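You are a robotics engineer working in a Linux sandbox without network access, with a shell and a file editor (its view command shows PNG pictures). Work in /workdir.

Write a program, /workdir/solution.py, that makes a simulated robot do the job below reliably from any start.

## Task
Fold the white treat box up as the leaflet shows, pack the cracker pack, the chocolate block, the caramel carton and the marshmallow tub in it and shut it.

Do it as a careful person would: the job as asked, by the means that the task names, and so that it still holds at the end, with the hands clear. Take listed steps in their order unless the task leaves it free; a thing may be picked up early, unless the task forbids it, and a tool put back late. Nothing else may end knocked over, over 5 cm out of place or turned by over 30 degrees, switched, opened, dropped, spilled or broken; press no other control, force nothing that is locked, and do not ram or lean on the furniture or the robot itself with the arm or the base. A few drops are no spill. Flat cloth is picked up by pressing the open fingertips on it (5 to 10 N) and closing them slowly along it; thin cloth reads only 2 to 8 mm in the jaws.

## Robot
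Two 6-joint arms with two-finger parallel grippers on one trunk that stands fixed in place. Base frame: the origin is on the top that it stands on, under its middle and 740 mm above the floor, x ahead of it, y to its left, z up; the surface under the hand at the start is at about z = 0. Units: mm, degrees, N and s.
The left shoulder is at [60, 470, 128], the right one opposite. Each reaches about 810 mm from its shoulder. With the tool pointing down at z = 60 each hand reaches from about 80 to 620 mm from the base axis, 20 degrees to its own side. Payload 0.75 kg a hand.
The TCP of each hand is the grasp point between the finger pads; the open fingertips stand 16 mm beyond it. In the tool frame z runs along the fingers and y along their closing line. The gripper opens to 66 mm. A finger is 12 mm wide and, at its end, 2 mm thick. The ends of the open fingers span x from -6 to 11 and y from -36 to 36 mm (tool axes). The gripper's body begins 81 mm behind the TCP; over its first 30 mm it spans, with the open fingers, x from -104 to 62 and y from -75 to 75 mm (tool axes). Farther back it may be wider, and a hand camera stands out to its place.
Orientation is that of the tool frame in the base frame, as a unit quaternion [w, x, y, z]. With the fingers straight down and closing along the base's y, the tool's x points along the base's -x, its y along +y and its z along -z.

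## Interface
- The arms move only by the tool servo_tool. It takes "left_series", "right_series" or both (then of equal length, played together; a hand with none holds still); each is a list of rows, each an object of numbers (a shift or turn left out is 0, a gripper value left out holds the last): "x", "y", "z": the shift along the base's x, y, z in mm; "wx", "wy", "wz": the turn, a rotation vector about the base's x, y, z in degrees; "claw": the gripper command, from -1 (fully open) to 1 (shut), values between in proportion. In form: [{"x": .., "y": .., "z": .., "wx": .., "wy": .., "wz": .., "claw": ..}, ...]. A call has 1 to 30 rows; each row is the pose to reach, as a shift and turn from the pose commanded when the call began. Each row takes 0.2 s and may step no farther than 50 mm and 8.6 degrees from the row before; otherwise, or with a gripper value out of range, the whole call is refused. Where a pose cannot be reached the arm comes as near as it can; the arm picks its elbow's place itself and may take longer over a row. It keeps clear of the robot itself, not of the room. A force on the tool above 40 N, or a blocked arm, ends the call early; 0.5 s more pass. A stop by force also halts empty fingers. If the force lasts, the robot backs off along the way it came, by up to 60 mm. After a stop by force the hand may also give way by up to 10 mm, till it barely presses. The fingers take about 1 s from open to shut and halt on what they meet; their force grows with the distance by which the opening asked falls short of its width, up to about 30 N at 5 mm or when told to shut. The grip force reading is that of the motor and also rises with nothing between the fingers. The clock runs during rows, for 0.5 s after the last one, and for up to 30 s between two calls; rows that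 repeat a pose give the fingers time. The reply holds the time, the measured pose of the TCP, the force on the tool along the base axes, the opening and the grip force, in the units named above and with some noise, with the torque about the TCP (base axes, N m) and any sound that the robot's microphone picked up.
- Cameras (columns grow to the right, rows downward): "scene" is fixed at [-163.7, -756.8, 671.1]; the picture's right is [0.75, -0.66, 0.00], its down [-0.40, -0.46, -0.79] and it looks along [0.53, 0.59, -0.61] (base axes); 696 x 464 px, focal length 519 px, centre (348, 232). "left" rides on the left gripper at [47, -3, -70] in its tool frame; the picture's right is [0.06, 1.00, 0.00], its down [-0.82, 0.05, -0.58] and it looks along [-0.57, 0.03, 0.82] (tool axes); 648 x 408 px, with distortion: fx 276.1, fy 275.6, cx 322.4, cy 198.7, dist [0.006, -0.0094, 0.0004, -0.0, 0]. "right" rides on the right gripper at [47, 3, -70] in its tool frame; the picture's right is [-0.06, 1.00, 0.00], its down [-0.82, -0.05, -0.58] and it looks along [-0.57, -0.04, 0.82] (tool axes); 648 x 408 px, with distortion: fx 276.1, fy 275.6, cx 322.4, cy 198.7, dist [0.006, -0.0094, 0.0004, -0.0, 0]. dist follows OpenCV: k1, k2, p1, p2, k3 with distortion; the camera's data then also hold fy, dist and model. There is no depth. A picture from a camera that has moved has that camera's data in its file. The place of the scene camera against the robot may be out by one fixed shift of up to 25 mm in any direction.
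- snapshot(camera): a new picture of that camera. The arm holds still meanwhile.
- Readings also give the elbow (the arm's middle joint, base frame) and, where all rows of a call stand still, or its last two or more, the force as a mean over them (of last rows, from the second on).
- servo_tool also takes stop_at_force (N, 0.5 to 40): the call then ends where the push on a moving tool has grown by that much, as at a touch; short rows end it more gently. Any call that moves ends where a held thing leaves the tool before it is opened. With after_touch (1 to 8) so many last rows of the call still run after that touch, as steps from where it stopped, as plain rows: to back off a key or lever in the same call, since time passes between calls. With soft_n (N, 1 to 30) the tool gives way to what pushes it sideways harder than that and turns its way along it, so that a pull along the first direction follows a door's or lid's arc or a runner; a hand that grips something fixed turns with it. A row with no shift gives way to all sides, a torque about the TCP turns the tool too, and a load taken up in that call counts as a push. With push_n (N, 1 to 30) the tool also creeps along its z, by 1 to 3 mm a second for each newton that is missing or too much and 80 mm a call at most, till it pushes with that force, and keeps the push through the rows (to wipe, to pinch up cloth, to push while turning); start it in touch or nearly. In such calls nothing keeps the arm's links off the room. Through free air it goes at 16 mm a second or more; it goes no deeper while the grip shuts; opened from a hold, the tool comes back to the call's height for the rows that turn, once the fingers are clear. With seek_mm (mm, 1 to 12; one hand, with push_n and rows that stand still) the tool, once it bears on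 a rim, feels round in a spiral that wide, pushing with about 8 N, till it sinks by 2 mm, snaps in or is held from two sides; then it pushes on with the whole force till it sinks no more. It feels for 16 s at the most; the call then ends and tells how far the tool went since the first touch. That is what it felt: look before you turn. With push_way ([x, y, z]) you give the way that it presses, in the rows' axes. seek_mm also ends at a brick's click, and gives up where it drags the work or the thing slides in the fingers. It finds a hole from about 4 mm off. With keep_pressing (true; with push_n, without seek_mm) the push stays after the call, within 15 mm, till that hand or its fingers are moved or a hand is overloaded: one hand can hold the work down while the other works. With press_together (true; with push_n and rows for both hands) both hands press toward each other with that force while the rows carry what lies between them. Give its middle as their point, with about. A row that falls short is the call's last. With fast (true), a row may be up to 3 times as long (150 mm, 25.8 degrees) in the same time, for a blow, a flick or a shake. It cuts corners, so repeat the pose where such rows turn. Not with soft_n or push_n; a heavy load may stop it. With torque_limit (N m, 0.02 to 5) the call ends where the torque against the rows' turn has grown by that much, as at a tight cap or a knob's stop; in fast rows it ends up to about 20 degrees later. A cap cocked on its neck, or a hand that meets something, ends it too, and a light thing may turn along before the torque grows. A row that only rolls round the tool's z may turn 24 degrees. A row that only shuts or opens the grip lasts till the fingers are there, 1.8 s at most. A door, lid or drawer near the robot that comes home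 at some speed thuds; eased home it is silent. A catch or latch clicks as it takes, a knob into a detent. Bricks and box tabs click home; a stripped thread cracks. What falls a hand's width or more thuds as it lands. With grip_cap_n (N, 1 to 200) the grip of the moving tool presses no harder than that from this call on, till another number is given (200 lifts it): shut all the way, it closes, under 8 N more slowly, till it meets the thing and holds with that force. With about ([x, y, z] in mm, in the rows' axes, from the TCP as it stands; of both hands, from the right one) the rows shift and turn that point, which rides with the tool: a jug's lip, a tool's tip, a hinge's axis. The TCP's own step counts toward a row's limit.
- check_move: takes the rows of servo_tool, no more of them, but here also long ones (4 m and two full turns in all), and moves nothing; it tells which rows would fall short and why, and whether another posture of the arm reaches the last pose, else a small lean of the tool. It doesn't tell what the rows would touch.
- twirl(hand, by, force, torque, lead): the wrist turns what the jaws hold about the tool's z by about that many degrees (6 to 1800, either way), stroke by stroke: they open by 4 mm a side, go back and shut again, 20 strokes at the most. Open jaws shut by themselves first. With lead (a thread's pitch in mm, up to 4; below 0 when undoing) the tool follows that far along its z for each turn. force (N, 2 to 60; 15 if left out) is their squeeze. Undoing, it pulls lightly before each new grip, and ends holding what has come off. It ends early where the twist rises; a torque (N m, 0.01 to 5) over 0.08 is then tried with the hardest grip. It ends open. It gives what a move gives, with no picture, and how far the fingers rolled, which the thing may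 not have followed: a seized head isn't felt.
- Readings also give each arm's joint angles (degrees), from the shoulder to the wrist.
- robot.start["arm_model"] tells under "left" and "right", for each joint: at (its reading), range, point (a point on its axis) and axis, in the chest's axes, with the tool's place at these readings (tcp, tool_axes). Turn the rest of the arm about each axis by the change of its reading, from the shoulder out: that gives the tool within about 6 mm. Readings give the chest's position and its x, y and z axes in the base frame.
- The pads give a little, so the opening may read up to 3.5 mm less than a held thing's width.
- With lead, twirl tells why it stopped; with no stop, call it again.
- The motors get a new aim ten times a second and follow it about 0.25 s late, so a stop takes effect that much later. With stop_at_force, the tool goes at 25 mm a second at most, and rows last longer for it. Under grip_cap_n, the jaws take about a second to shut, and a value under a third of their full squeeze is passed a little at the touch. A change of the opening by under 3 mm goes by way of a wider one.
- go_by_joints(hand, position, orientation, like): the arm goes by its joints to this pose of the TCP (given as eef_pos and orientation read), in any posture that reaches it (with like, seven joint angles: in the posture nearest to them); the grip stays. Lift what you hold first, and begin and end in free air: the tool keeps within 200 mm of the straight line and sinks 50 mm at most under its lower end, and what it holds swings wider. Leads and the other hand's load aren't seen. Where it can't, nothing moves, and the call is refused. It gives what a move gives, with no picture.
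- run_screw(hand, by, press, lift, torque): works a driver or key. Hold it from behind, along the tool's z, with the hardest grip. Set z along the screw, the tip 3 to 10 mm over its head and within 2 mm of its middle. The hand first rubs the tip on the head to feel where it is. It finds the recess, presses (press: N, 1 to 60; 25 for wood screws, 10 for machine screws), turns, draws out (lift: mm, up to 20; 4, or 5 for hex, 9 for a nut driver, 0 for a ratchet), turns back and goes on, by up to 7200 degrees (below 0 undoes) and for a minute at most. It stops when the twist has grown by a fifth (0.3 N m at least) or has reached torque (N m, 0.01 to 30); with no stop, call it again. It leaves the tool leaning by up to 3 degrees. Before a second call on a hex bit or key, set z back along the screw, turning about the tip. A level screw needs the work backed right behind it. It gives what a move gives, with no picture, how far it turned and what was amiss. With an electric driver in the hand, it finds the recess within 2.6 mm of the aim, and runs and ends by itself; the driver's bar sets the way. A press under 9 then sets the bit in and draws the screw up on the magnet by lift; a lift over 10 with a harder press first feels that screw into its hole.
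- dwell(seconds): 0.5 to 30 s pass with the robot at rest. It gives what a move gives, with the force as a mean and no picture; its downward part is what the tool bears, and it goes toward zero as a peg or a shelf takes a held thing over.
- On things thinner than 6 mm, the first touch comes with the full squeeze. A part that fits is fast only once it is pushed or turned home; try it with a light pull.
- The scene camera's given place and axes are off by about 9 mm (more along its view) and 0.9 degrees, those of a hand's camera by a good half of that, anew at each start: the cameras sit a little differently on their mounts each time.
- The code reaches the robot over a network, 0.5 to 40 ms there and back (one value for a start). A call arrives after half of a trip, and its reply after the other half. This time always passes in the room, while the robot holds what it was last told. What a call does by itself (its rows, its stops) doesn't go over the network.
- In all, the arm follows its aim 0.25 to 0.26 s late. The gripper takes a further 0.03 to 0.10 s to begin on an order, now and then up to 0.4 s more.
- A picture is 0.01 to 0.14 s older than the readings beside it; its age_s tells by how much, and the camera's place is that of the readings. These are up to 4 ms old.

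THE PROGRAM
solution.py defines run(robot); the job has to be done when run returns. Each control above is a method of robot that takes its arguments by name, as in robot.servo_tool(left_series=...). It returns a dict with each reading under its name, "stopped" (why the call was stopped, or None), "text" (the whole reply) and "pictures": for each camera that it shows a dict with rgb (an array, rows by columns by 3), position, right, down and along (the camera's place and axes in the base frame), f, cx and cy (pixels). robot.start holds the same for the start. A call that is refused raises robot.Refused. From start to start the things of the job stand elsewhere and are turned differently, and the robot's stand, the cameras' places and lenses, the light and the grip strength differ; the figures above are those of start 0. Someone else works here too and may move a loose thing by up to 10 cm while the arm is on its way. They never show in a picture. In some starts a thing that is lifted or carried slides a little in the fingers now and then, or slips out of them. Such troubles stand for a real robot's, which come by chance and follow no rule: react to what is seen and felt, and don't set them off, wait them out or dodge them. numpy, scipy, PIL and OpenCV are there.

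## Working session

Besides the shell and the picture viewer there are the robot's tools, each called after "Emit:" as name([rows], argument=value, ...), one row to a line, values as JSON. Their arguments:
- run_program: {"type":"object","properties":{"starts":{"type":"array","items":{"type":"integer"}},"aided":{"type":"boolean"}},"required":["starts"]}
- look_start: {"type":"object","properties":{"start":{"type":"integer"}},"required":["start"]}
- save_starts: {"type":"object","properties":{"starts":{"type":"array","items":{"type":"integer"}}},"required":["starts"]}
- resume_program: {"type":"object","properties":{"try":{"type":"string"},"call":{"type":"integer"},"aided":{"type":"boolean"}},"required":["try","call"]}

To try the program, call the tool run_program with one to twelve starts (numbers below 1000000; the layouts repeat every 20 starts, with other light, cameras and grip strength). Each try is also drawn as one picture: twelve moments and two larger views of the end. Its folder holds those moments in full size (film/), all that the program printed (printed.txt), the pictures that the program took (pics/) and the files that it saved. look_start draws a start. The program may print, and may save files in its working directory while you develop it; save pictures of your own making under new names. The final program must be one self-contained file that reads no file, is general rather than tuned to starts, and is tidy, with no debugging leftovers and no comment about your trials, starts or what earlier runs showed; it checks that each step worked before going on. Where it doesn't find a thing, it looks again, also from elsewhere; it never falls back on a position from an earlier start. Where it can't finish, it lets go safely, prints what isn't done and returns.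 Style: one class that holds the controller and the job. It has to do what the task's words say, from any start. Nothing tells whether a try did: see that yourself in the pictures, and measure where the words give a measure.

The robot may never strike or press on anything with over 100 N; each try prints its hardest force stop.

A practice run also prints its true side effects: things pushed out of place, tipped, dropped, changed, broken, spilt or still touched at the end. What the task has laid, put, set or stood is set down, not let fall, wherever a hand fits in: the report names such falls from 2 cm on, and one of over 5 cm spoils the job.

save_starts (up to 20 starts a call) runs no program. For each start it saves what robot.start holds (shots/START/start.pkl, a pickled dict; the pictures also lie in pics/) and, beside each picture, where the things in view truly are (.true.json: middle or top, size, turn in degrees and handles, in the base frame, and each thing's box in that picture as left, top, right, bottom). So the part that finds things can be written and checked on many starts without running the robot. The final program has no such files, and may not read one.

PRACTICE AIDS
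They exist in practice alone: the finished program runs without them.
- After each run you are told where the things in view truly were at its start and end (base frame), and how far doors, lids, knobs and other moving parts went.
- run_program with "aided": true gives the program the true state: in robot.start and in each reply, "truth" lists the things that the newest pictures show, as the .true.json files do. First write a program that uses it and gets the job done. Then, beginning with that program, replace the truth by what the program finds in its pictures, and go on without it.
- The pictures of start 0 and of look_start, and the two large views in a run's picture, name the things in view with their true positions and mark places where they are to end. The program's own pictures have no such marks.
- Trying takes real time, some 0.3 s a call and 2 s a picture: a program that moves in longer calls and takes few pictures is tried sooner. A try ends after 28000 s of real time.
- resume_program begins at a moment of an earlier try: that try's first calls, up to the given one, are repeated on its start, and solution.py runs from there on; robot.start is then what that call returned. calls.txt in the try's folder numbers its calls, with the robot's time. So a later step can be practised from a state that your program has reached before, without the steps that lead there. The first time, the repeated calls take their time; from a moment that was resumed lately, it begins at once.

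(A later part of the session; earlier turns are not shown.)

```bash
cd /workdir/src; python3 - <<'EOF'
from ed import *
sub('b_arm.py','''        q0, q1 = self.inverse(hand, start''','''        if not self.reachable(hand, end, tool, -3):
            raise InterruptedError(f"the {hand} hand cannot reach {end.round()}")
        start = start if self.reachable(hand, start, axes, -3) else here
        q0, q1 = self.inverse(hand, start''')
sub('b_arm.py','np.nan_to_num(abs(q1 - q0).max())','abs(q1 - q0).max()')
sub('f_fold.py','''        if start[1] < -220:
            spots, change = {RIGHT: 150}, change * (1, .75, .3)
        leans, ways = {LEFT: -18, RIGHT: 15}, {}
        for hand, y in spots.items():
            tool = rot(x=leans[hand]) @ ACROSS[hand]
            self.hold(hand, 0, y, tool, 7)
''','''        tools, ways = {LEFT: rot(x=-18) @ ACROSS[LEFT], RIGHT: rot(x=15) @ ACROSS[RIGHT]}, {}
        if start[1] < -220 or not self.reachable(LEFT, *self.at(0, spots[LEFT], 140, tools[LEFT])[:2]):
            spots, change = {RIGHT: 150}, change * (1, .75, .3)
        for hand, y in spots.items():
            self.hold(hand, 0, y, tools[hand], 7)
''')
sub('f_fold.py','change[2]) @ tool)]','change[2]) @ tools[hand])]')
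EOF
./mk.sh x2.py; python3 dry.py 14 2>&1 | cut -c1-300
```

```text
14 raising far side:z=5; raising near side:z=12; turning far back ear in:gap=9; turning near back ear in:gap=8; turning near back ear in:pole=15; creasing far wing:z=10; creasing near wing:z=15;
dry done
```

Emit:
run_program(starts=[300,301,302,305,307,310,311,314], aided=true)

```text
start 300: the program ran to its end; ended at 1772 s after 905 calls; force stops 5, the hardest at 40 N; side effects: none; picture: runs/059_start300/film.png
truly, at the start (base frame, mm): white treat box middle [325.0, -200.0, 2.0], turned -178.0 degrees; cracker pack middle [333.0, 206.0, 15.0], turned -112.0 degrees; white treat box inside top [325.0, -202.0, 3.0], turned -178.0 degrees; chocolate block middle [180.0, 76.0, 10.0], turned -125.0 degrees; caramel carton middle [356.0, 88.0, 15.0], turned 95.0 degrees; marshmallow tub middle [500.0, 114.0, 18.0], turned -9.0 degrees; white treat box inner wall middle [319.0, -25.0, 2.0], turned to 0.0 degrees (shut 90.0, open 0.0); white treat box front wall middle [321.0, -79.0, 2.0], turned to -0.0 degrees (shut 90.0, open 0.0); white treat box right side middle [209.0, -204.0, 2.0], turned to 0.0 degrees (shut 90.0, open 0.0); white treat box wall top middle [320.0, -52.0, 2.0], turned to -0.0 degrees (shut 90.0, open 0.0); white treat box left side middle [440.0, -196.0, 2.0], turned to 0.0 degrees (shut 90.0, open 0.0); white treat box right front ear middle [205.0, -81.0, 2.0], turned to -0.0 degrees (shut 90.0, open 0.0); white treat box back wall middle [328.0, -321.0, 2.0], turned to -0.0 degrees (shut 90.0, open 0.0); coconut collar middle [350.0, 340.0, 15.0], turned -90.0 degrees; white treat box left front ear middle [436.0, -74.0, 2.0], turned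 to -0.0 degrees (shut 90.0, open 0.0); white treat box right back ear middle [213.0, -324.0, 2.0], turned to 0.0 degrees (shut 90.0, open 0.0)
truly, at the end (base frame, mm): white treat box middle [245.0, -70.0, 2.0], turned -174.0 degrees; cracker pack middle [103.0, 220.0, 15.0], turned -112.0 degrees; white treat box inside top [245.0, -71.0, 3.0], turned -174.0 degrees; chocolate block middle [18.0, 277.0, 10.0], turned -124.0 degrees; caramel carton middle [571.0, 259.0, 15.0], turned 95.0 degrees; marshmallow tub middle [500.0, 114.0, 18.0], turned -9.0 degrees; white treat box inner wall middle [234.0, 36.0, 56.0], turned to 75.3 degrees (shut 90.0, open 0.0); white treat box wall top middle [231.0, 57.0, 43.0], turned to 26.4 degrees (shut 90.0, open 0.0); white treat box front wall middle [233.0, 41.0, 21.0], turned to 51.6 degrees (shut 90.0, open 0.0); white treat box left front ear middle [299.0, 31.0, 28.0], turned to 88.5 degrees (shut 90.0, open 0.0); white treat box right front ear middle [171.0, 17.0, 28.0], turned to 88.5 degrees (shut 90.0, open 0.0); white treat box left side middle [338.0, -60.0, 26.0], turned to 85.3 degrees (shut 90.0, open 0.0); white treat box right side middle [152.0, -80.0, 26.0], turned to 84.7 degrees (shut 90.0, open 0.0); white treat box back wall middle [258.0, -190.0, 2.0], turned to -0.0 degrees (shut 90.0, open 0.0); white treat box right back ear middle [160.0, -199.0, 25.0], turned to -10.5 degrees (shut 90.0, open 0.0); white treat box lid middle [270.0, -305.0, 2.0], turned to -0.0 degrees (shut 90.0, open 0.0)
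truly, parts that move: white treat box inner wall turns from 90 (shut) to 0 (open) degrees: 0 at the start, 0 to 134.2 on the way, 75.3 at the end; white treat box front wall turns from 90 (shut) to 0 (open) degrees: -0 at the start, -0.2 to 91.7 on the way, 51.6 at the end; white treat box right side turns from 90 (shut) to 0 (open) degrees: 0 at the start, 0 to 150.5 on the way, 84.7 at the end; white treat box wall top turns from 90 (shut) to 0 (open) degrees: -0 at the start, -0.1 to 57.5 on the way, 26.4 at the end; white treat box left side turns from 90 (shut) to 0 (open) degrees: 0 at the start, 0 to 149.4 on the way, 85.3 at the end; white treat box right front ear turns from 90 (shut) to 0 (open) degrees: -0 at the start, -33 to 172 on the way, 88.5 at the end; white treat box back wall turns from 90 (shut) to 0 (open) degrees: -0 at the start, -0.6 to 7.7 on the way, -0 at the end; white treat box left front ear turns from 90 (shut) to 0 (open) degrees: -0 at the start, -30 to 172 on the way, 88.5 at the end

start 301: the program ran to its end; ended at 2143 s after 1165 calls; force stops 1, the hardest at 40 N; side effects: none; picture: runs/059_start301/film.png
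truly, at the start (base frame, mm): white treat box middle [153.0, -191.0, 2.0], turned 170.0 degrees; cracker pack middle [220.0, 80.0, 15.0], turned -123.0 degrees; white treat box inside top [153.0, -192.0, 3.0], turned 170.0 degrees; chocolate block middle [247.0, 212.0, 10.0], turned 99.0 degrees; caramel carton middle [362.0, 268.0, 15.0], turned -88.0 degrees; marshmallow tub middle [360.0, -4.0, 18.0], turned -44.0 degrees; white treat box left front ear middle [288.0, -90.0, 2.0], turned to -0.0 degrees (shut 90.0, open 0.0); box leaflet middle [532.0, -169.0, 133.0], turned -89.0 degrees; white treat box left side middle [267.0, -211.0, 2.0], turned to 0.0 degrees (shut 90.0, open 0.0); coconut collar middle [300.0, 390.0, 15.0], turned -90.0 degrees; white treat box front wall middle [174.0, -72.0, 2.0], turned to -0.0 degrees (shut 90.0, open 0.0); white treat box wall top middle [179.0, -45.0, 2.0], turned to -0.0 degrees (shut 90.0, open 0.0); top shoot middle [410.0, 427.0, 29.0], turned -90.0 degrees; white treat box inner wall middle [184.0, -18.0, 2.0], turned to 0.0 degrees (shut 90.0, open 0.0); palm crown middle [180.0, 390.0, 13.0], turned -90.0 degrees; small coconut middle [410.0, 479.0, 21.0], turned -90.0 degrees
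truly, at the end (base frame, mm): white treat box inside top [306.0, 74.0, 3.0], turned -177.0 degrees; coconut collar middle [300.0, 390.0, 15.0], turned -90.0 degrees; palm crown middle [180.0, 390.0, 13.0], turned -90.0 degrees; white treat box wall top middle [301.0, 169.0, 50.0], turned to 85.8 degrees (shut 90.0, open 0.0); white treat box front wall middle [301.0, 172.0, 26.0], turned to 89.4 degrees (shut 90.0, open 0.0); white treat box inner wall middle [301.0, 165.0, 26.0], turned to 93.4 degrees (shut 90.0, open 0.0); white treat box lid flap middle [301.0, 161.0, 23.0], turned to 86.2 degrees (shut 90.0, open 0.0); medium trunk ring middle [240.0, 495.0, 8.0], turned -90.0 degrees; top shoot middle [410.0, 427.0, 29.0], turned -90.0 degrees; large trunk ring middle [325.0, 495.0, 8.0], turned -90.0 degrees; small trunk ring middle [160.0, 495.0, 8.0], turned -90.0 degrees; small coconut middle [410.0, 479.0, 21.0], turned -90.0 degrees; white treat box lid middle [307.0, 69.0, 46.0], turned to 93.7 degrees (shut 90.0, open 0.0); coconut holder middle [410.0, 505.0, 7.0], turned -90.0 degrees; small coconut middle [410.0, 531.0, 21.0], turned -90.0 degrees; white treat box right side middle [215.0, 70.0, 26.0], turned to 89.5 degrees (shut 90.0, open 0.0)
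truly, parts that move: white treat box left front ear turns from 90 (shut) to 0 (open) degrees: -0 at the start, -38.2 to 172 on the way, 89.6 at the end; white treat box left side turns from 90 (shut) to 0 (open) degrees: 0 at the start, 0 to 151.8 on the way, 89.5 at the end; white treat box front wall turns from 90 (shut) to 0 (open) degrees: -0 at the start, -0.2 to 91 on the way, 89.4 at the end; white treat box wall top turns from 90 (shut) to 0 (open) degrees: -0 at the start, -0.2 to 97.9 on the way, 85.8 at the end; white treat box inner wall turns from 90 (shut) to 0 (open) degrees: 0 at the start, 0 to 110.1 on the way, 93.4 at the end; white treat box left back ear turns from 90 (shut) to 0 (open) degrees: 0 at the start, -38.3 to 172 on the way, 90.4 at the end; white treat box left lid wing turns from 90 (shut) to 0 (open) degrees: 0 at the start, 0 to 172 on the way, 93.4 at the end; white treat box back wall turns from 90 (shut) to 0 (open) degrees: -0 at the start, -0.3 to 90.5 on the way, 88.3 at the end

start 302: the program ran to its end; ended at 2110 s after 1160 calls; force stops 1, the hardest at 40 N; side effects: none; picture: runs/059_start302/film.png
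truly, at the start (base frame, mm): white treat box middle [235.0, -217.0, 2.0], turned -157.0 degrees; cracker pack middle [438.0, 182.0, 15.0], turned 121.0 degrees; white treat box inside top [236.0, -219.0, 3.0], turned -157.0 degrees; chocolate block middle [175.0, 133.0, 10.0], turned -17.0 degrees; caramel carton middle [342.0, 43.0, 15.0], turned 113.0 degrees; marshmallow tub middle [471.0, 73.0, 18.0], turned 74.0 degrees; white treat box left side middle [341.0, -171.0, 2.0], turned to 0.0 degrees (shut 90.0, open 0.0); white treat box left front ear middle [292.0, -59.0, 2.0], turned to -0.0 degrees (shut 90.0, open 0.0); coconut collar middle [350.0, 340.0, 15.0], turned -90.0 degrees; white treat box left back ear middle [389.0, -282.0, 2.0], turned to 0.0 degrees (shut 90.0, open 0.0); white treat box front wall middle [187.0, -107.0, 2.0], turned to -0.0 degrees (shut 90.0, open 0.0); white treat box back wall middle [283.0, -328.0, 2.0], turned to -0.0 degrees (shut 90.0, open 0.0); white treat box wall top middle [176.0, -81.0, 2.0], turned to -0.0 degrees (shut 90.0, open 0.0); top shoot middle [460.0, 377.0, 29.0], turned -90.0 degrees; white treat box inner wall middle [165.0, -57.0, 2.0], turned to 0.0 degrees (shut 90.0, open 0.0); palm crown middle [230.0, 340.0, 13.0], turned -90.0 degrees
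truly, at the end (base frame, mm): white treat box inside top [306.0, 79.0, 3.0], turned -179.0 degrees; palm crown middle [230.0, 340.0, 13.0], turned -90.0 degrees; white treat box wall top middle [304.0, 174.0, 50.0], turned to 88.7 degrees (shut 90.0, open 0.0); coconut collar middle [350.0, 340.0, 15.0], turned -90.0 degrees; medium trunk ring middle [290.0, 445.0, 8.0], turned -90.0 degrees; small trunk ring middle [210.0, 445.0, 8.0], turned -90.0 degrees; white treat box front wall middle [304.0, 178.0, 26.0], turned to 89.4 degrees (shut 90.0, open 0.0); white treat box inner wall middle [304.0, 171.0, 26.0], turned to 90.5 degrees (shut 90.0, open 0.0); white treat box lid flap middle [304.0, 166.0, 23.0], turned to 85.2 degrees (shut 90.0, open 0.0); large trunk ring middle [375.0, 445.0, 8.0], turned -90.0 degrees; top shoot middle [460.0, 377.0, 29.0], turned -90.0 degrees; medium trunk ring middle [290.0, 530.0, 8.0], turned -90.0 degrees; small trunk ring middle [210.0, 530.0, 8.0], turned -90.0 degrees; small coconut middle [460.0, 429.0, 21.0], turned -90.0 degrees; white treat box lid middle [306.0, 74.0, 46.0], turned to 94.5 degrees (shut 90.0, open 0.0); large trunk ring middle [375.0, 530.0, 8.0], turned -90.0 degrees
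truly, parts that move: white treat box left side turns from 90 (shut) to 0 (open) degrees: 0 at the start, 0 to 147.9 on the way, 89.6 at the end; white treat box left front ear turns from 90 (shut) to 0 (open) degrees: -0 at the start, -24.3 to 168.1 on the way, 89.6 at the end; white treat box left back ear turns from 90 (shut) to 0 (open) degrees: 0 at the start, -24.4 to 172 on the way, 90.8 at the end; white treat box front wall turns from 90 (shut) to 0 (open) degrees: -0 at the start, -0.2 to 92.3 on the way, 89.4 at the end; white treat box back wall turns from 90 (shut) to 0 (open) degrees: -0 at the start, -0.1 to 90.5 on the way, 87.5 at the end; white treat box wall top turns from 90 (shut) to 0 (open) degrees: -0 at the start, -0.1 to 97.6 on the way, 88.7 at the end; white treat box inner wall turns from 90 (shut) to 0 (open) degrees: 0 at the start, -0.1 to 108.2 on the way, 90.5 at the end; white treat box right back ear turns from 90 (shut) to 0 (open) degrees: 0 at the start, -39.3 to 172 on the way, 90.8 at the end

start 305: the program ran to its end; ended at 1611 s after 843 calls; force stops 3, the hardest at 40 N; side effects: none; picture: runs/059_start305/film.png
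truly, at the start (base frame, mm): white treat box middle [258.0, -138.0, 2.0], turned -156.0 degrees; cracker pack middle [290.0, 191.0, 15.0], turned -57.0 degrees; white treat box inside top [259.0, -139.0, 3.0], turned -156.0 degrees; chocolate block middle [301.0, 284.0, 10.0], turned 168.0 degrees; caramel carton middle [428.0, 179.0, 15.0], turned -39.0 degrees; marshmallow tub middle [59.0, 137.0, 18.0], turned -31.0 degrees; white treat box left side middle [364.0, -91.0, 2.0], turned to 0.0 degrees (shut 90.0, open 0.0); white treat box left front ear middle [314.0, 21.0, 2.0], turned to -0.0 degrees (shut 90.0, open 0.0); white treat box front wall middle [209.0, -27.0, 2.0], turned to -0.0 degrees (shut 90.0, open 0.0); white treat box wall top middle [198.0, -2.0, 2.0], turned to -0.0 degrees (shut 90.0, open 0.0); white treat box inner wall middle [187.0, 22.0, 2.0], turned to 0.0 degrees (shut 90.0, open 0.0); white treat box left back ear middle [413.0, -201.0, 2.0], turned to 0.0 degrees (shut 90.0, open 0.0); box leaflet middle [592.0, -92.0, 133.0], turned -90.0 degrees; white treat box back wall middle [307.0, -248.0, 2.0], turned to -0.0 degrees (shut 90.0, open 0.0); coconut collar middle [350.0, 440.0, 15.0], turned -90.0 degrees; white treat box right side middle [153.0, -184.0, 2.0], turned to 0.0 degrees (shut 90.0, open 0.0)
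truly, at the end (base frame, mm): white treat box middle [227.0, -66.0, 2.0], turned -178.0 degrees; cracker pack middle [201.0, 253.0, 15.0], turned -57.0 degrees; white treat box inside top [227.0, -67.0, 3.0], turned -178.0 degrees; chocolate block middle [301.0, 284.0, 10.0], turned 168.0 degrees; caramel carton middle [561.0, 210.0, 15.0], turned -39.0 degrees; marshmallow tub middle [59.0, 137.0, 18.0], turned -31.0 degrees; white treat box inner wall middle [224.0, 40.0, 54.0], turned to 78.7 degrees (shut 90.0, open 0.0); white treat box wall top middle [223.0, 61.0, 43.0], turned to 29.1 degrees (shut 90.0, open 0.0); white treat box front wall middle [224.0, 46.0, 20.0], turned to 51.4 degrees (shut 90.0, open 0.0); white treat box right front ear middle [160.0, 26.0, 28.0], turned to 89.1 degrees (shut 90.0, open 0.0); white treat box left front ear middle [289.0, 30.0, 28.0], turned to 89.0 degrees (shut 90.0, open 0.0); white treat box back wall middle [230.0, -187.0, 2.0], turned to 0.1 degrees (shut 90.0, open 0.0); white treat box right side middle [133.0, -68.0, 26.0], turned to 84.9 degrees (shut 90.0, open 0.0); white treat box left side middle [321.0, -63.0, 26.0], turned to 85.1 degrees (shut 90.0, open 0.0); white treat box right back ear middle [132.0, -188.0, 25.0], turned to -9.7 degrees (shut 90.0, open 0.0); white treat box left back ear middle [332.0, -182.0, 25.0], turned to -18.1 degrees (shut 90.0, open 0.0)
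truly, parts that move: white treat box left side turns from 90 (shut) to 0 (open) degrees: 0 at the start, 0 to 153 on the way, 85.1 at the end; white treat box left front ear turns from 90 (shut) to 0 (open) degrees: -0 at the start, -42.8 to 172 on the way, 89 at the end; white treat box front wall turns from 90 (shut) to 0 (open) degrees: -0 at the start, -0.2 to 92.4 on the way, 51.4 at the end; white treat box wall top turns from 90 (shut) to 0 (open) degrees: -0 at the start, -0.1 to 57.6 on the way, 29.1 at the end; white treat box inner wall turns from 90 (shut) to 0 (open) degrees: 0 at the start, -0.1 to 131.7 on the way, 78.7 at the end; white treat box left back ear turns from 90 (shut) to 0 (open) degrees: 0 at the start, -43 to 0.1 on the way, -18.1 at the end; white treat box back wall turns from 90 (shut) to 0 (open) degrees: -0 at the start, -0.1 to 2.6 on the way, 0.1 at the end; white treat box right side turns from 90 (shut) to 0 (open) degrees: 0 at the start, 0 to 149.7 on the way, 84.9 at the end

start 307: the program ran to its end; ended at 1145 s after 543 calls; force stops 0; side effects: none; picture: runs/059_start307/film.png
truly, at the start (base frame, mm): white treat box middle [239.0, -193.0, 2.0], turned 167.0 degrees; cracker pack middle [493.0, 166.0, 15.0], turned 114.0 degrees; white treat box inside top [239.0, -195.0, 3.0], turned 167.0 degrees; chocolate block middle [345.0, 208.0, 10.0], turned -172.0 degrees; caramel carton middle [394.0, 36.0, 15.0], turned -178.0 degrees; marshmallow tub middle [220.0, 194.0, 18.0], turned -21.0 degrees; white treat box left front ear middle [379.0, -100.0, 2.0], turned to -0.0 degrees (shut 90.0, open 0.0); white treat box front wall middle [266.0, -76.0, 2.0], turned to -0.0 degrees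 (shut 90.0, open 0.0); white treat box wall top middle [272.0, -49.0, 2.0], turned to -0.0 degrees (shut 90.0, open 0.0); white treat box left side middle [352.0, -219.0, 2.0], turned to 0.0 degrees (shut 90.0, open 0.0); white treat box inner wall middle [278.0, -23.0, 2.0], turned to 0.0 degrees (shut 90.0, open 0.0); box leaflet middle [584.0, -186.0, 133.0], turned -88.0 degrees; white treat box right front ear middle [154.0, -48.0, 2.0], turned to -0.0 degrees (shut 90.0, open 0.0); white treat box right side middle [126.0, -167.0, 2.0], turned to 0.0 degrees (shut 90.0, open 0.0); white treat box left back ear middle [324.0, -337.0, 2.0], turned to 0.0 degrees (shut 90.0, open 0.0); white treat box back wall middle [212.0, -311.0, 2.0], turned to -0.0 degrees (shut 90.0, open 0.0)
truly, at the end (base frame, mm): white treat box middle [214.0, -80.0, 2.0], turned 179.0 degrees; cracker pack middle [493.0, 166.0, 15.0], turned 114.0 degrees; white treat box inside top [214.0, -81.0, 3.0], turned 179.0 degrees; chocolate block middle [571.0, 367.0, 10.0], turned -172.0 degrees; caramel carton middle [571.0, 271.0, 15.0], turned -178.0 degrees; marshmallow tub middle [112.0, 218.0, 18.0], turned -21.0 degrees; white treat box left side middle [330.0, -81.0, 2.0], turned to 0.0 degrees (shut 90.0, open 0.0); white treat box left back ear middle [328.0, -201.0, 2.0], turned to 0.2 degrees (shut 90.0, open 0.0); white treat box left front ear middle [331.0, 41.0, 2.0], turned to 0.1 degrees (shut 90.0, open 0.0); white treat box front wall middle [215.0, 41.0, 2.0], turned to 0.1 degrees (shut 90.0, open 0.0); white treat box back wall middle [212.0, -200.0, 2.0], turned to 0.0 degrees (shut 90.0, open 0.0); white treat box wall top middle [216.0, 69.0, 2.0], turned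 to -0.1 degrees (shut 90.0, open 0.0); white treat box inner wall middle [216.0, 95.0, 2.0], turned to -0.0 degrees (shut 90.0, open 0.0); white treat box right side middle [98.0, -78.0, 2.0], turned to 0.1 degrees (shut 90.0, open 0.0); palm crown middle [230.0, 390.0, 13.0], turned -90.0 degrees; coconut collar middle [350.0, 390.0, 15.0], turned -90.0 degrees
truly, parts that move: white treat box left front ear turns from 90 (shut) to 0 (open) degrees: -0 at the start, -0 to 0.1 on the way, 0.1 at the end; white treat box front wall turns from 90 (shut) to 0 (open) degrees: -0 at the start, -0 to 0.1 on the way, 0.1 at the end; white treat box wall top turns from 90 (shut) to 0 (open) degrees: -0 at the start, -0.1 to -0 on the way, -0.1 at the end; white treat box left side turns from 90 (shut) to 0 (open) degrees: 0 at the start, 0 to 0.8 on the way, 0 at the end; white treat box inner wall turns from 90 (shut) to 0 (open) degrees: 0 at the start, 0 to 0.1 on the way, -0 at the end; white treat box right front ear turns from 90 (shut) to 0 (open) degrees: -0 at the start, -0 to -0 on the way, 0 at the end; white treat box right side turns from 90 (shut) to 0 (open) degrees: 0 at the start, 0 to 0.1 on the way, 0.1 at the end; white treat box left back ear turns from 90 (shut) to 0 (open) degrees: 0 at the start, 0 to 0.2 on the way, 0.2 at the end

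start 310: the program ran to its end; ended at 2034 s after 1103 calls; force stops 1, the hardest at 40 N; side effects: none; picture: runs/059_start310/film.png
truly, at the start (base frame, mm): white treat box middle [231.0, -58.0, 2.0], turned 179.0 degrees; cracker pack middle [262.0, 212.0, 15.0], turned -36.0 degrees; white treat box inside top [231.0, -59.0, 3.0], turned 179.0 degrees; chocolate block middle [365.0, 211.0, 10.0], turned -32.0 degrees; caramel carton middle [356.0, 350.0, 15.0], turned -102.0 degrees; marshmallow tub middle [55.0, 145.0, 18.0], turned 95.0 degrees; coconut collar middle [350.0, 440.0, 15.0], turned -90.0 degrees; medium trunk ring middle [290.0, 545.0, 8.0], turned -90.0 degrees; large trunk ring middle [375.0, 545.0, 8.0], turned -90.0 degrees; top shoot middle [460.0, 477.0, 29.0], turned -90.0 degrees; palm crown middle [230.0, 440.0, 13.0], turned -90.0 degrees; white treat box lid flap middle [228.0, -405.0, 2.0], turned to 0.0 degrees (shut 90.0, open 0.0); small coconut middle [460.0, 529.0, 21.0], turned -90.0 degrees; white treat box left lid wing middle [335.0, -298.0, 2.0], turned to 0.0 degrees (shut 90.0, open 0.0); small trunk ring middle [210.0, 545.0, 8.0], turned -90.0 degrees; small coconut middle [460.0, 581.0, 21.0], turned -90.0 degrees
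truly, at the end (base frame, mm): white treat box middle [302.0, 67.0, 2.0], turned -179.0 degrees; cracker pack middle [164.0, 244.0, 15.0], turned -36.0 degrees; white treat box inside top [302.0, 65.0, 3.0], turned -179.0 degrees; chocolate block middle [564.0, 264.0, 10.0], turned -33.0 degrees; caramel carton middle [356.0, 350.0, 15.0], turned -102.0 degrees; marshmallow tub middle [55.0, 145.0, 18.0], turned 95.0 degrees; white treat box right lid wing middle [202.0, -175.0, 2.0], turned to 0.1 degrees (shut 90.0, open 0.0); white treat box lid middle [308.0, -170.0, 2.0], turned to 0.0 degrees (shut 90.0, open 0.0); white treat box right back ear middle [239.0, -27.0, 26.0], turned to 91.8 degrees (shut 90.0, open 0.0); white treat box lid flap middle [310.0, -281.0, 2.0], turned to 0.5 degrees (shut 90.0, open 0.0); white treat box back wall middle [305.0, -54.0, 2.0], turned to -0.0 degrees (shut 90.0, open 0.0); white treat box left lid wing middle [393.0, -171.0, 20.0], turned to 93.6 degrees (shut 90.0, open 0.0); white treat box left back ear middle [369.0, -24.0, 26.0], turned to 91.3 degrees (shut 90.0, open 0.0); white treat box right side middle [210.0, 64.0, 26.0], turned to 88.9 degrees (shut 90.0, open 0.0); palm crown middle [230.0, 440.0, 13.0], turned -90.0 degrees; white treat box wall top middle [300.0, 160.0, 50.0], turned to 83.9 degrees (shut 90.0, open 0.0)
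truly, parts that move: white treat box lid flap turns from 90 (shut) to 0 (open) degrees: 0 at the start, 0 to 0.6 on the way, 0.5 at the end; white treat box left lid wing turns from 90 (shut) to 0 (open) degrees: 0 at the start, 0 to 172 on the way, 93.6 at the end; white treat box lid turns from 90 (shut) to 0 (open) degrees: 0 at the start, -0.1 to 0.1 on the way, 0 at the end; white treat box inner wall turns from 90 (shut) to 0 (open) degrees: 0 at the start, 0 to 110.1 on the way, 95.2 at the end; white treat box wall top turns from 90 (shut) to 0 (open) degrees: -0 at the start, -0 to 91.2 on the way, 83.9 at the end; white treat box right lid wing turns from 90 (shut) to 0 (open) degrees: 0 at the start, 0 to 1.3 on the way, 0.1 at the end; white treat box back wall turns from 90 (shut) to 0 (open) degrees: -0 at the start, -0.1 to 0.2 on the way, -0 at the end; white treat box left back ear turns from 90 (shut) to 0 (open) degrees: 0 at the start, -25.5 to 172 on the way, 91.3 at the end

start 311: the program ran to its end; ended at 344 s after 174 calls; force stops 0; side effects: none; picture: runs/059_start311/film.png
truly, at the start (base frame, mm): white treat box middle [294.0, -83.0, 2.0], turned 167.0 degrees; cracker pack middle [224.0, 207.0, 15.0], turned -122.0 degrees; white treat box inside top [293.0, -85.0, 3.0], turned 167.0 degrees; chocolate block middle [102.0, 249.0, 10.0], turned -54.0 degrees; caramel carton middle [70.0, 122.0, 15.0], turned 176.0 degrees; marshmallow tub middle [399.0, 230.0, 18.0], turned 164.0 degrees; white treat box front wall middle [321.0, 35.0, 2.0], turned to -0.0 degrees (shut 90.0, open 0.0); white treat box wall top middle [327.0, 61.0, 2.0], turned to -0.0 degrees (shut 90.0, open 0.0); white treat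 box inner wall middle [333.0, 87.0, 2.0], turned to 0.0 degrees (shut 90.0, open 0.0); white treat box right front ear middle [209.0, 62.0, 2.0], turned to -0.0 degrees (shut 90.0, open 0.0); white treat box right side middle [181.0, -57.0, 2.0], turned to 0.0 degrees (shut 90.0, open 0.0); white treat box left front ear middle [434.0, 10.0, 2.0], turned to -0.0 degrees (shut 90.0, open 0.0); white treat box left side middle [406.0, -109.0, 2.0], turned to 0.0 degrees (shut 90.0, open 0.0); white treat box back wall middle [267.0, -201.0, 2.0], turned to -0.0 degrees (shut 90.0, open 0.0); white treat box right back ear middle [154.0, -174.0, 2.0], turned to 0.0 degrees (shut 90.0, open 0.0); white treat box left back ear middle [379.0, -226.0, 2.0], turned to 0.0 degrees (shut 90.0, open 0.0)
truly, at the end (base frame, mm): white treat box middle [294.0, -83.0, 2.0], turned 167.0 degrees; cracker pack middle [224.0, 207.0, 15.0], turned -122.0 degrees; white treat box inside top [293.0, -85.0, 3.0], turned 167.0 degrees; chocolate block middle [102.0, 249.0, 10.0], turned -54.0 degrees; caramel carton middle [70.0, 122.0, 15.0], turned 176.0 degrees; marshmallow tub middle [399.0, 230.0, 18.0], turned 164.0 degrees; white treat box right front ear middle [209.0, 62.0, 2.0], turned to -0.0 degrees (shut 90.0, open 0.0); white treat box inner wall middle [333.0, 87.0, 2.0], turned to 0.0 degrees (shut 90.0, open 0.0); white treat box wall top middle [327.0, 61.0, 2.0], turned to -0.0 degrees (shut 90.0, open 0.0); white treat box lid middle [241.0, -313.0, 2.0], turned to 0.0 degrees (shut 90.0, open 0.0); palm crown middle [230.0, 440.0, 13.0], turned -90.0 degrees; white treat box front wall middle [321.0, 35.0, 2.0], turned to -0.0 degrees (shut 90.0, open 0.0); white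 treat box left lid wing middle [343.0, -340.0, 2.0], turned to 0.0 degrees (shut 90.0, open 0.0); white treat box lid flap middle [216.0, -422.0, 2.0], turned to 0.0 degrees (shut 90.0, open 0.0); coconut collar middle [350.0, 440.0, 15.0], turned -90.0 degrees; white treat box right lid wing middle [137.0, -293.0, 2.0], turned to 0.0 degrees (shut 90.0, open 0.0)
truly, parts that move: white treat box front wall turns from 90 (shut) to 0 (open) degrees: -0 at the start, -0 to -0 on the way, -0 at the end; white treat box wall top turns from 90 (shut) to 0 (open) degrees: -0 at the start, -0 to -0 on the way, -0 at the end; white treat box inner wall turns from 90 (shut) to 0 (open) degrees: 0 at the start, 0 to 0 on the way, 0 at the end; white treat box right front ear turns from 90 (shut) to 0 (open) degrees: -0 at the start, -0 to -0 on the way, -0 at the end; white treat box right side turns from 90 (shut) to 0 (open) degrees: 0 at the start, 0 to 0 on the way, 0 at the end; white treat box left front ear turns from 90 (shut) to 0 (open) degrees: -0 at the start, -0 to -0 on the way, -0 at the end; white treat box left side turns from 90 (shut) to 0 (open) degrees: 0 at the start, 0 to 0 on the way, 0 at the end; white treat box back wall turns from 90 (shut) to 0 (open) degrees: -0 at the start, -0 to -0 on the way, -0 at the end

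start 314: the program ran to its end; ended at 633 s after 330 calls; force stops 2, the hardest at 40 N; side effects: none; picture: runs/059_start314/film.png
truly, at the start (base frame, mm): white treat box middle [300.0, -170.0, 2.0], turned 145.0 degrees; cracker pack middle [188.0, 26.0, 15.0], turned -46.0 degrees; white treat box inside top [299.0, -171.0, 3.0], turned 145.0 degrees; chocolate block middle [356.0, 96.0, 10.0], turned -133.0 degrees; caramel carton middle [194.0, 218.0, 15.0], turned 3.0 degrees; marshmallow tub middle [499.0, 60.0, 18.0], turned -171.0 degrees; white treat box right front ear middle [277.0, -3.0, 2.0], turned to -0.0 degrees (shut 90.0, open 0.0); white treat box inner wall middle [401.0, -27.0, 2.0], turned to 0.0 degrees (shut 90.0, open 0.0); white treat box wall top middle [386.0, -49.0, 2.0], turned to -0.0 degrees (shut 90.0, open 0.0); white treat box left side middle [395.0, -236.0, 2.0], turned to 0.0 degrees (shut 90.0, open 0.0); white treat box front wall middle [370.0, -71.0, 2.0], turned to -0.0 degrees (shut 90.0, open 0.0); white treat box back wall middle [231.0, -268.0, 2.0], turned to -0.0 degrees (shut 90.0, open 0.0); white treat box right side middle [206.0, -103.0, 2.0], turned to 0.0 degrees (shut 90.0, open 0.0); white treat box left back ear middle [325.0, -334.0, 2.0], turned to 0.0 degrees (shut 90.0, open 0.0); white treat box left front ear middle [465.0, -136.0, 2.0], turned to -0.0 degrees (shut 90.0, open 0.0); white treat box right back ear middle [137.0, -201.0, 2.0], turned to 0.0 degrees (shut 90.0, open 0.0)
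truly, at the end (base frame, mm): white treat box middle [274.0, -70.0, 2.0], turned 173.0 degrees; cracker pack middle [96.0, 244.0, 15.0], turned -47.0 degrees; white treat box inside top [274.0, -72.0, 3.0], turned 173.0 degrees; chocolate block middle [563.0, 326.0, 10.0], turned -133.0 degrees; caramel carton middle [23.0, 304.0, 15.0], turned 4.0 degrees; marshmallow tub middle [564.0, 219.0, 18.0], turned 159.0 degrees; white treat box back wall middle [259.0, -190.0, 2.0], turned to -0.0 degrees (shut 90.0, open 0.0); white treat box lid middle [246.0, -305.0, 2.0], turned to 0.0 degrees (shut 90.0, open 0.0); white treat box right side middle [159.0, -56.0, 2.0], turned to 0.1 degrees (shut 90.0, open 0.0); white treat box front wall middle [288.0, 50.0, 2.0], turned to 0.0 degrees (shut 90.0, open 0.0); white treat box left lid wing middle [350.0, -320.0, 2.0], turned to 0.6 degrees (shut 90.0, open 0.0); white treat box left back ear middle [374.0, -203.0, 2.0], turned to 0.0 degrees (shut 90.0, open 0.0); white treat box right lid wing middle [140.0, -295.0, 2.0], turned to 0.3 degrees (shut 90.0, open 0.0); white treat box right back ear middle [145.0, -176.0, 2.0], turned to 0.0 degrees (shut 90.0, open 0.0); white treat box wall top middle [291.0, 77.0, 2.0], turned to 0.6 degrees (shut 90.0, open 0.0); white treat box left side middle [389.0, -84.0, 2.0], turned to 0.0 degrees (shut 90.0, open 0.0)
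truly, parts that move: white treat box right front ear turns from 90 (shut) to 0 (open) degrees: -0 at the start, -0 to -0 on the way, 0 at the end; white treat box inner wall turns from 90 (shut) to 0 (open) degrees: 0 at the start, 0 to 0 on the way, -0 at the end; white treat box wall top turns from 90 (shut) to 0 (open) degrees: -0 at the start, -0 to 0.7 on the way, 0.6 at the end; white treat box left side turns from 90 (shut) to 0 (open) degrees: 0 at the start, 0 to 0.1 on the way, 0 at the end; white treat box front wall turns from 90 (shut) to 0 (open) degrees: -0 at the start, -0.1 to 0.1 on the way, 0 at the end; white treat box back wall turns from 90 (shut) to 0 (open) degrees: -0 at the start, -0.1 to -0 on the way, -0 at the end; white treat box right side turns from 90 (shut) to 0 (open) degrees: 0 at the start, 0 to 0.2 on the way, 0.1 at the end; white treat box left back ear turns from 90 (shut) to 0 (open) degrees: 0 at the start, 0 to 0 on the way, 0 at the end
```

```bash
cd /workdir/runs; for d in 059*; do echo "== $d"; grep -v "left the tool" $d/out.txt | sed 's/the inner wall does not pass over the ears/EARS/g; s/ hand):/)/; s/  */ /g' | cut -c1-330 | tr '\n' ';'; echo; done
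```

```text
== 059_start300
56 cal True [9, 8] box [ 324.2 -201.5 1.5] shift [-0.6 -1.5 -0.3] res 0.25;0 #ffc survey;56 #ft survey;86 #smta;90 #scpa l;110 #scca l;128 #scba l;207 cal True [7, 7] box [260.8 -82.4 1.5] shift [-0.2 -1.2 -0.4] res 0.26;150 #sctm | slide |;207 #rfs | slide | |LS12 |LS23 |LS35 |LS70 |LS78 slide | |LS81 |LS85;362 #rns | slide | |RS6 |RS27 |RS67 |RS80 |RS84;466 #tffei | slide | |LS82 LFE92;512 #tnfei | RFE~-3/-15 slide | |RS81 RFE93;557 #ciw | | |IW18;667 ! row 9 (left) at 40 N n FW91 WT30 IW134 BW8;755 ! row 6 (left) at 40 N n LS89 RS89 FW86 WT30 IW112;811 ! row 6 (left) at 40 N n LS88 RS88 FW86 WT31 IW110;845 ! row 6 (left) at 40 N n LS89 RS89 FW85 WT31 IW108 BW2;901 ! row 6 (left) at 40 N n LS89 RS89 FW86 WT32 IW109;594 #rfwoe | |LS85 RS85 LFE89 RFE89 FW51 WT18 IW76 WT~49/18 IW~48/76 !667 force |LS86 RS85 FW52 WT22 IW80 BW0 |WT26 WT~50/26 IW~56/80 | WT~52/26 IW~56/80 !755 force |LS85 RS85 FW52 WT24 IW77 WT~46/24 IW~56/77 |WT27 IW80 WT~52/27 IW~57/80 !811 force |LS85 RS85 FW52 WT24 IW75 WT~45/24 IW~55/75 !845 force |LS85 RS85 FW52 WT27 IW80 ;905 FAILED;
== 059_start301
56 cal True [9, 7] box [ 147.9 -191.2 -10.6] shift [-5.1 -0.7 -0.4] res 0.45;0 #ffc survey;56 #ft survey;89 #smta l;109 #scpa l;129 #scca;134 #scba l;169 ! row 4 (right) at 40 N ;230 cal True [7, 7] box [245.7 -80.3 -0.3] shift [-2.6 -1. -0.6] res 0.54;153 #sctm | !169 force | slide |;230 #rfs | |LS12 |LS30 |LS42 |LS71 slide | |LS81 |LS86;351 #rns | slide | |RS21 |RS38 |RS69 |RS80 |RS85;456 #tffei | slide | |LS82 LFE90;502 #tnfei | |RS82 RFE91;528 #ciw | | |WT16 IW5;594 ! click, click LS89 RS89 FW90 WT81 IW98;564 #rfwoe | |;604 #pth |;616 #tfbei |WT86 IW93 slide | |LBE91;663 #tnbei | |RBE92;689 #cfw | slide | |LW18 |LW60 |LW94;763 #cnw | slide | | | |RW6 |RW35 |RW74 |RW93;878 #cf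 | |FL30 |FL61;916 #rbw | |BW20 LID-3 RW90 | |BW23;990 #pmt | l |;1024 #pcp | l |;1059 #pcc | l |;1091 #pcb | l |;1125 #sl | |BW90 LID63 |BW88 LID94 FL86;1165 DONE t=2143;
== 059_start302
56 cal True [9, 8] box [ 232. -216.5 23.6] shift [-3. 0.9 0.3] res 0.25;0 #ffc survey;56 #ft survey;89 #smta l;108 #scpa l;132 #scca l;151 #scba l;247 cal True [7, 7] box [249.3 -80.1 3.6] shift [-2.5 1.1 0.3] res 0.31;171 #sctm | slide | slide |;247 #rfs | slide | |LS15 |LS30 |LS70 |LS80 |LS84;352 #rns | slide | |RS15 |RS32 |RS68 |RS79 |RS86;457 #tffei | slide | |LS81 LFE93;503 #tnfei | |RS82 RFE93;539 ! row 3 (left) at 40 N n ;529 #ciw | !539 force | |WT6 IW8;563 #rfwoe | |LS89 RS89 LFE90 RFE90 FW90 WT78 IW101 ERR[-2 -8 0];614 ! click, click WT89 IW90;604 #pth |;616 #tfbei | slide | |LBE92;663 #tnbei | |RBE92;689 #cfw | slide | |LW18 |LW35 |LW77 slide | |LW94;799 #cnw | slide | |RW5 |RW30 |RW71 |RW96;887 #cf | |FL27 |FL60;925 #rbw | |BW21 LID-3 RW90 |BW31 LID-0;979 #pmt | l |;1013 #pcp | l |;1052 #pcc | l |;1088 #pcb | l |;1120 #sl | |BW90 LID64 |BW88 LID94 FL85;1160 DONE t=2110;
== 059_start305
56 cal True [9, 9] box [ 262.3 -135.5 24.5] shift [3.9 2. 0.4] res 0.36;0 #ffc survey;56 #ft survey;87 #smta;91 #scpa l;109 #scca l;128 #scba;245 cal True [7, 7] box [245.7 -76.7 4.4] shift [3.3 2. 0.6] res 0.34;132 #sctm | slide | slide | slide | slide |;245 #rfs | |LS14 |LS30 |LS68 |LS81 |LS85;331 #rns | slide | |RS14 |RS33 |RS69 |RS79 |RS85;436 #tffei | slide | |LS82 LFE92;482 #tnfei | RFE~-2/-13 slide | RFE~-2/-13 |RS81 RFE90;527 #ciw | |WT4 IW12;720 ! row 5 (left) at 40 N n LS89 RS89 LFE89 RFE89 FW84 WT27 IW110 BW3;776 ! row 6 (left) at 40 N n LS89 RS89 FW85 WT31 IW107;795 ! row 4 (left) at 40 N n ;549 #rfwoe | |LS84 RS84 LFE87 RFE87 FW51 WT20 IW74 WT~41/20 IW~55/74 |IW66 WT~48/21 IW~42/66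 |IW76 WT~41/20 IW~56/76 |IW61 WT~43/19 IW~42/61 !720 force |LS85 RS85 FW51 IW78 BW-0 WT~49/25 IW~57/78 | !776 force |LS85 RS85 FW52 WT28 IW78 WT~52/28 IW~56/78 !795 force | |;843 FAILED;
== 059_start307
56 cal True [8, 8] box [ 238. -191.9 -12.2] shift [-1.1 1.5 0.8] res 0.41;0 #ffc survey;56 #ft survey;88 #smta l;106 #scpa;110 #scca l;130 #scba l;205 cal True [7, 7] box [253. -85.2 -2.9] shift [-3. 1.8 0.7] res 0.43;148 #sctm | slide |;205 #rfs | slide | | | | | | | | | | | | | | slide | | | | | | | | | |;543 FAILED;
== 059_start310
56 cal True [9, 9] box [229.6 -56.8 -0.5] shift [-1.4 0.9 0.2] res 0.29;0 #ffc survey;56 #ft survey;88 #smta;92 #scpa l;113 #scca;122 #scba l;196 cal True [7, 7] box [248.8 -70.8 -0.2] shift [-1.5 0.8 0.1] res 0.28;140 #sctm | slide |;235 ! row 3 (right) at 40 N LS15;196 #rfs | | | !235 force | |LS28 |LS68 |LS79 |LS84;308 #rns | slide | |RS3 | |RS34 |RS69 |RS80 |RS85;426 #tffei | slide | |LS81 LFE92;472 #tnfei | |RS82 RFE91;498 #ciw | |WT10 IW5;520 #rfwoe | |LS84 RS85 LFE88 RFE88 FW52 WT50 IW63 |LS88 RS88 FW90 WT72 IW107 WT~91/72 IW~91/107;591 ! click, click WT84 IW95;581 #pth |;593 #tfbei | slide | slide | |LBE92 LBE~-2/92;659 #tnbei | |RBE92;685 #cfw | slide | |LW18 |LW54 |LW94;760 #cnw | slide | | | | | | | slide | | | | | | | | | | | | | | | slide | |;1103 FAILED;
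== 059_start311
56 cal True [8, 9] box [295.2 -86.6 -13.6] shift [ 1.4 -3.5 -0.7] res 0.29;0 #ffc survey;56 #ft survey;88 #smta;94 #scpa l !104 the left hand cannot reach [236. 220. 86.] l !114 the left hand cannot reach [236. 220. 86.] l !124 the left hand cannot reach [236. 220. 86.] l !134 the left hand cannot reach [236. 220. 86.] l !144 the left hand cannot reach [238. 221. 86.] l !154 the left hand cannot reach [236. 220. 86.] l !164 the left hand ;174 FAILED;
== 059_start314
56 cal True [9, 8] box [ 297. -170. -35.] shift [-3.4 -0.4 0.2] res 0.53;0 #ffc survey;56 #ft survey;92 #smta l;112 #scpa l !117 the left hand cannot reach [182. 28. 87.] l;141 #scca l;161 #scba l;212 ! row 12 (right) at 40 N (the read ;250 ! row 8 (right) at 40 N ;183 #sctm | slide | !212 force | slide | !250 force | slide | slide | slide | slide;330 FAILED;
```

```bash
cd /workdir/src; python3 lifts.py 059 > ../tmp/lifts.txt; python3 - <<'EOF'
import collections
R=[l.split() for l in open('/workdir/tmp/lifts.txt')]
G=collections.OrderedDict()
for r in R: G.setdefault((r[0],r[2]),[]).append(r)
for k,g in G.items(): print(*k,g[0][1],' '.join('[%s%s%s t%s w%.0f g%s>%s]'%('R' if r[3]!='0' else '',r[4][1:],'f' if r[5]=='2' else '',r[6],float(r[7]),r[8],r[9]) for r in g[:8]))
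EOF
```

```text
300 far_side 237 [2.3f t2.0 w65 g12>12]
300 near_side 391 [2.3 t2.0 w61 g11>6]
300 inner_wall 567 [2.3 t1.5 w61 g12>12]
301 far_side 241 [2.8 t2.3 w60 g11>12]
301 near_side 380 [2.8f t2.6 w61 g13>21]
301 inner_wall 538 [R2.1f t1.6 w60 g12>11]
301 far_wing 718 [R2.5f t2.1 w60 g13>18]
301 near_wing 792 [2.3 t2.2 w61 g12>0] [2.8f t2.7 w61 g12>1] [R2.1f t2.2 w61 g12>6]
301 flap 888 [R2.5f t1.9 w61 g10>30]
302 far_side 277 [R2.1f t1.7 w63 g11>15]
302 near_side 381 [R2.1 t2.1 w60 g8>15]
302 inner_wall 539 [R2.1 t2.5 w63 g0>0] [R2.5 t2.3 w62 g10>14]
302 far_wing 718 [2.8f t2.3 w63 g10>18]
302 near_wing 828 [R2.5 t2.2 w60 g8>5] [R2.1f t2.0 w60 g8>30]
302 flap 897 [R2.1 t1.9 w61 g10>27]
305 far_side 256 [2.8f t2.2 w64 g12>14]
305 near_side 360 [2.3f t2.3 w60 g12>14]
305 inner_wall 537 [2.3 t1.8 w62 g12>15]
307 far_side 235 [2.3 t2.1 w65 g11>0] [2.3 t2.0 w65 g11>0] [2.3 t2.3 w65 g10>0] [2.3 t2.2 w65 g11>0] [2.3f t2.3 w65 g10>0] [R2.5f t2.3 w60 g11>0] [R2.1f t2.3 w63 g12>0] [R2.1f t2.3 w62 g10>0]
310 far_side 207 [2.3f t2.2 w65 g11>0] [R2.5f t2.5 w60 g10>1] [R2.1f t1.7 w62 g11>15]
310 near_side 337 [R2.1f t2.2 w61 g12>3] [R2.1f t2.2 w61 g12>20]
310 inner_wall 508 [R2.1 t1.6 w64 g11>15]
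310 far_wing 714 [2.8f t2.2 w62 g10>18]
310 near_wing 789 [2.3 t1.9 w60 g12>1] [R2.5 t2.3 w59 g8>0] [2.3 t2.0 w62 g12>0] [R2.1 t1.9 w61 g11>0] [2.8 t2.3 w60 g12>0] [2.3f t2.2 w61 g11>0] [R2.1 t1.9 w64 g11>0] [R2.5f t2.1 w60 g12>0]
```

```bash
cd /workdir/src; grep ^307 ../tmp/lifts.txt | awk '{printf "%s:%s/%s t%s w%s; ",$2,$4,$5,$7,$8}'; echo; python3 show.py 059_start307 233 239 r LS; python3 show.py 059_start305 254 258 r LS;  python3 show.py 059_start310 787 791 r RW; python3 - <<'EOF'
from load import *
for d in sorted(glob.glob('/workdir/runs/059*')):
    L=pickle.load(open(d+'/log.pkl','rb')); J=job(L[-1]); print(d[-3:],J.offsets['right'],max(l.get('left_finger_force',0) for l in L))
EOF
```

```text
235:0/-2.3 t2.1 w65.1; 248:0/-2.3 t2.0 w65.1; 261:0/-2.3 t2.3 w64.8; 274:0/-2.3 t2.2 w65.1; 287:0/-2.3 t2.3 w65.1; 300:1.2/-2.5 t2.3 w60.5; 313:1.2/-2.1 t2.3 w63.2; 326:1.2/-2.1 t2.3 w62.0; 339:0/-2.8 t2.7 w63.2; 352:1.2/-2.5 t2.5 w61.4; 365:1.2/-2.5 t2.6 w62.0; 378:0/-2.8 t2.6 w62.0; 391:0/-2.3 t2.3 w64.8; 423:1.2/-2.5 t2.4 w62.6; 436:0/-2.8 t2.3 w63.5; 449:0/-2.8 t2.4 w65.1; 462:0/-2.8 t2.4 w65.1; 475:1.2/-2.1 t2.5 w62.9; 488:1.2/-2.1 t2.2 w63.2; 501:1.2/-2.5 t2.6 w60.8; 514:1.2/-2.5 t2.3 w63.5; 527:1.2/-2.5 t2.3 w60.5; 
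233 R[112.1 -1.1 12.4] off[0 0 2] t3.7 F[1 0 0] w66.0 g0 box[240 -76 -2] LS=0  
234 R[106.8 -3.6 1.5] off[3 -3 -1] t4.1 F[0 -1 16] w65.7 g0 box[238 -76 -2] LS=0  
235 R[106.7 -4. 1.1] off[2 -3 -1] t2.1 F[4 4 11] w65.1 g11 LS=1  
236 R[102.2 -3.3 8.1] off[-4 -3 -1] t-10.7 F[4 4 16] w57.4 g0 LS=0  
237 R[106.9 -3.4 2.2] off[0 -3 -1] t0.1 F[-5 -8 5] w65.4 g0 LS=0  
238 R[108.6 -0.9 68.4] off[1 0 0] t-0.2 F[5 8 0] w65.7 g0 LS=0  
239 R[40.3 -60.8 141.2] off[1 0 1] t-0.3 F[-3 -3 -3] w65.7 g0 LS=0  
254 R[111.2 0.4 13.8] off[0 0 3] t4.0 F[0 -1 0] w66.0 g0 box[246 -77 4] LS=0  
255 R[107.5 -0.7 3.7] off[6 -1 2] t3.8 F[7 6 18] w66.0 g0 LS=0  
256 R[107.1 -1.5 2.6] off[5 -2 1] t2.2 F[5 3 15] w63.9 g12 LS=0  
257 R[105.9 -1.5 10.6] off[-1 -2 1] t-11.9 F[7 5 21] w62.9 g12 LS=19  
258 R[102.2 -1.3 16.7] off[-2 -2 0] t-26.9 F[3 3 21] w53.9 g0 box[244 -77 4] LS=14  
787 R[-98.8 -233.1 11.3] off[1 1 1] t-4.0 F[0 -1 -3] w65.4 g0 box[293 73 1] RW=1  
788 R[-99.4 -234.1 1.7] off[-10 0 0] t-3.5 F[-5 -3 19] w66.0 g2 RW=1  
789 R[-96.6 -233.9 1.5] off[-7 0 0] t-1.9 F[-6 -8 21] w60.3 g12 RW=1  
790 R[-91.3 -234.3 9. ] off[3 0 -1] t13.1 F[-2 -2 14] w51.9 g0 RW=1  
791 R[-98.3 -233.7 2.6] off[0 -1 0] t-0.0 F[2 0 4] w63.9 g1 box[292 71 1] RW=1  
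300 [-0.1  0.3 -0.1 -0.5  0.5  0.7 -3.4  0.2 10.   0.3 -0.   0.1] 33.4
301 [ 0.3 -0.3  0.1 -1.3  1.3 -0.6  2.4 -2.6  4.  -0.2  0.1  0. ] 26.5
302 [ 0.5 -0.  -0.1 -0.8  0.5  1.5 -5.8 -2.8  1.2 -0.3  0.1  0.3] 22.5
305 [ 2.  -0.1 -0.1 -3.3 -2.4 -1.7  3.6 -1.6 -3.3  0.2  0.3  0. ] 25.4
307 [ 0.6  0.3 -0.2  0.  -0.4  0.9 -1.6 -1.3  4.7 -0.3 -0.4 -0.1] 18.8
310 [-0.5 -0.6  0.7  1.8 -0.5 -4.  -4.7 -0.4  3.3 -0.2 -0.  -0.3] 19.4
311 [-0.5 -0.   0.1 -0.7  0.9  1.7 -5.  -1.9  7.4  0.3 -0.1  0.1] 0.3
314 [ 0.9  0.2 -0.3 -2.4  1.4 -1.4 -3.7  1.   4.  -0.4  0.2 -0.1] 19.9
```

```bash
cd /workdir/src; cat > x4.py <<'EOF'
def trial(j,name,tool,hand=RIGHT,cap=12,press=18,pull=4,tilt=-2.5,pitch=0,yaw=0,pic=0,close=56,steps=(0,3,7)):
    r=j.robot; _,crease,out,outline=PANELS[name]; length=max(np.subtract(outline,crease)@out)
    crease,out=vec(*crease,CARD),vec(*out,0); tool=tool@rot(y=pitch)@rot(z=yaw)
    def at(tilt,span,inset,press=0.,opening=OPEN,z=0.,pull=0.):
        turn=rot(*(tilt*np.cross(out,UP)))
        return j.at(*(crease-inset*out+turn@out*span/2+(z+6*abs(sin(pitch)))*UP),turn@tool,opening,-press*UP-pull*out)
    inset=71-length
    j.move(hand,at(-4,OPEN,inset-10,z=30)); r.snapshot(camera='scene'); j.box=r.box+j.shift; j.box[2]=wrap(j.box[2])
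    j.approach(hand,at(-4,OPEN,inset-10,z=10))
    j.move(hand,*(at(tilt-2,OPEN,inset+d,p,z=1.6) for d,p in((-10,0),(-10,3),(3,3),(0,press))),step=3.5)
    j.lift=0; j.move(hand,at(tilt,OPEN,inset,press),at(tilt,OPEN,inset,press,close),jaw=1.5,settle=0,grip_cap_n=cap)
    def st(): return 't%.1f w%.1f g%.0f a%.1f'%(np.degrees(np.arcsin(j.pose(hand)[1][2,1])),j.opening(hand),j.reading[hand+'_finger_force'],r.ang(name))
    o=[st()]; span=j.opening(hand); inset=span/2-((j.pose(hand)[0]-placed(j.box,crease))@rot(z=j.box[2]))@out
    if pic: j.look(hand); r.snapshot(camera='scene')
    for a in steps:
        j.move(hand,at(a,span,inset,press,span-8,pull=pull),settle=0); o.append(st())
        if pic and a==0: j.look(hand); r.snapshot(camera='scene')
    j.move(hand,at(-1,span,inset,9,span),at(-1,span,inset,3,OPEN),at(-1,span,inset,z=12),grip_cap_n=200,slippery=True)
    return ' | '.join(o)
EOF
cat > x5.py <<'EOF'
def experiment(j):
    for k in [dict(pic=1),dict(cap=17,press=25),dict(cap=8),dict(pull=10),dict(pull=-4),dict(pitch=6),dict(pitch=-6),dict(yaw=12),dict(yaw=-12),dict(tilt=-3.4),dict(tilt=-1.5),dict(press=26),dict(press=12)]:
        j.say(k,trial(j,'far side',ACROSS[RIGHT],**k))
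EOF
python3 st.py 059_start307 233; ./mk.sh state.py x4.py x5.py
```

```text
(no output)
```

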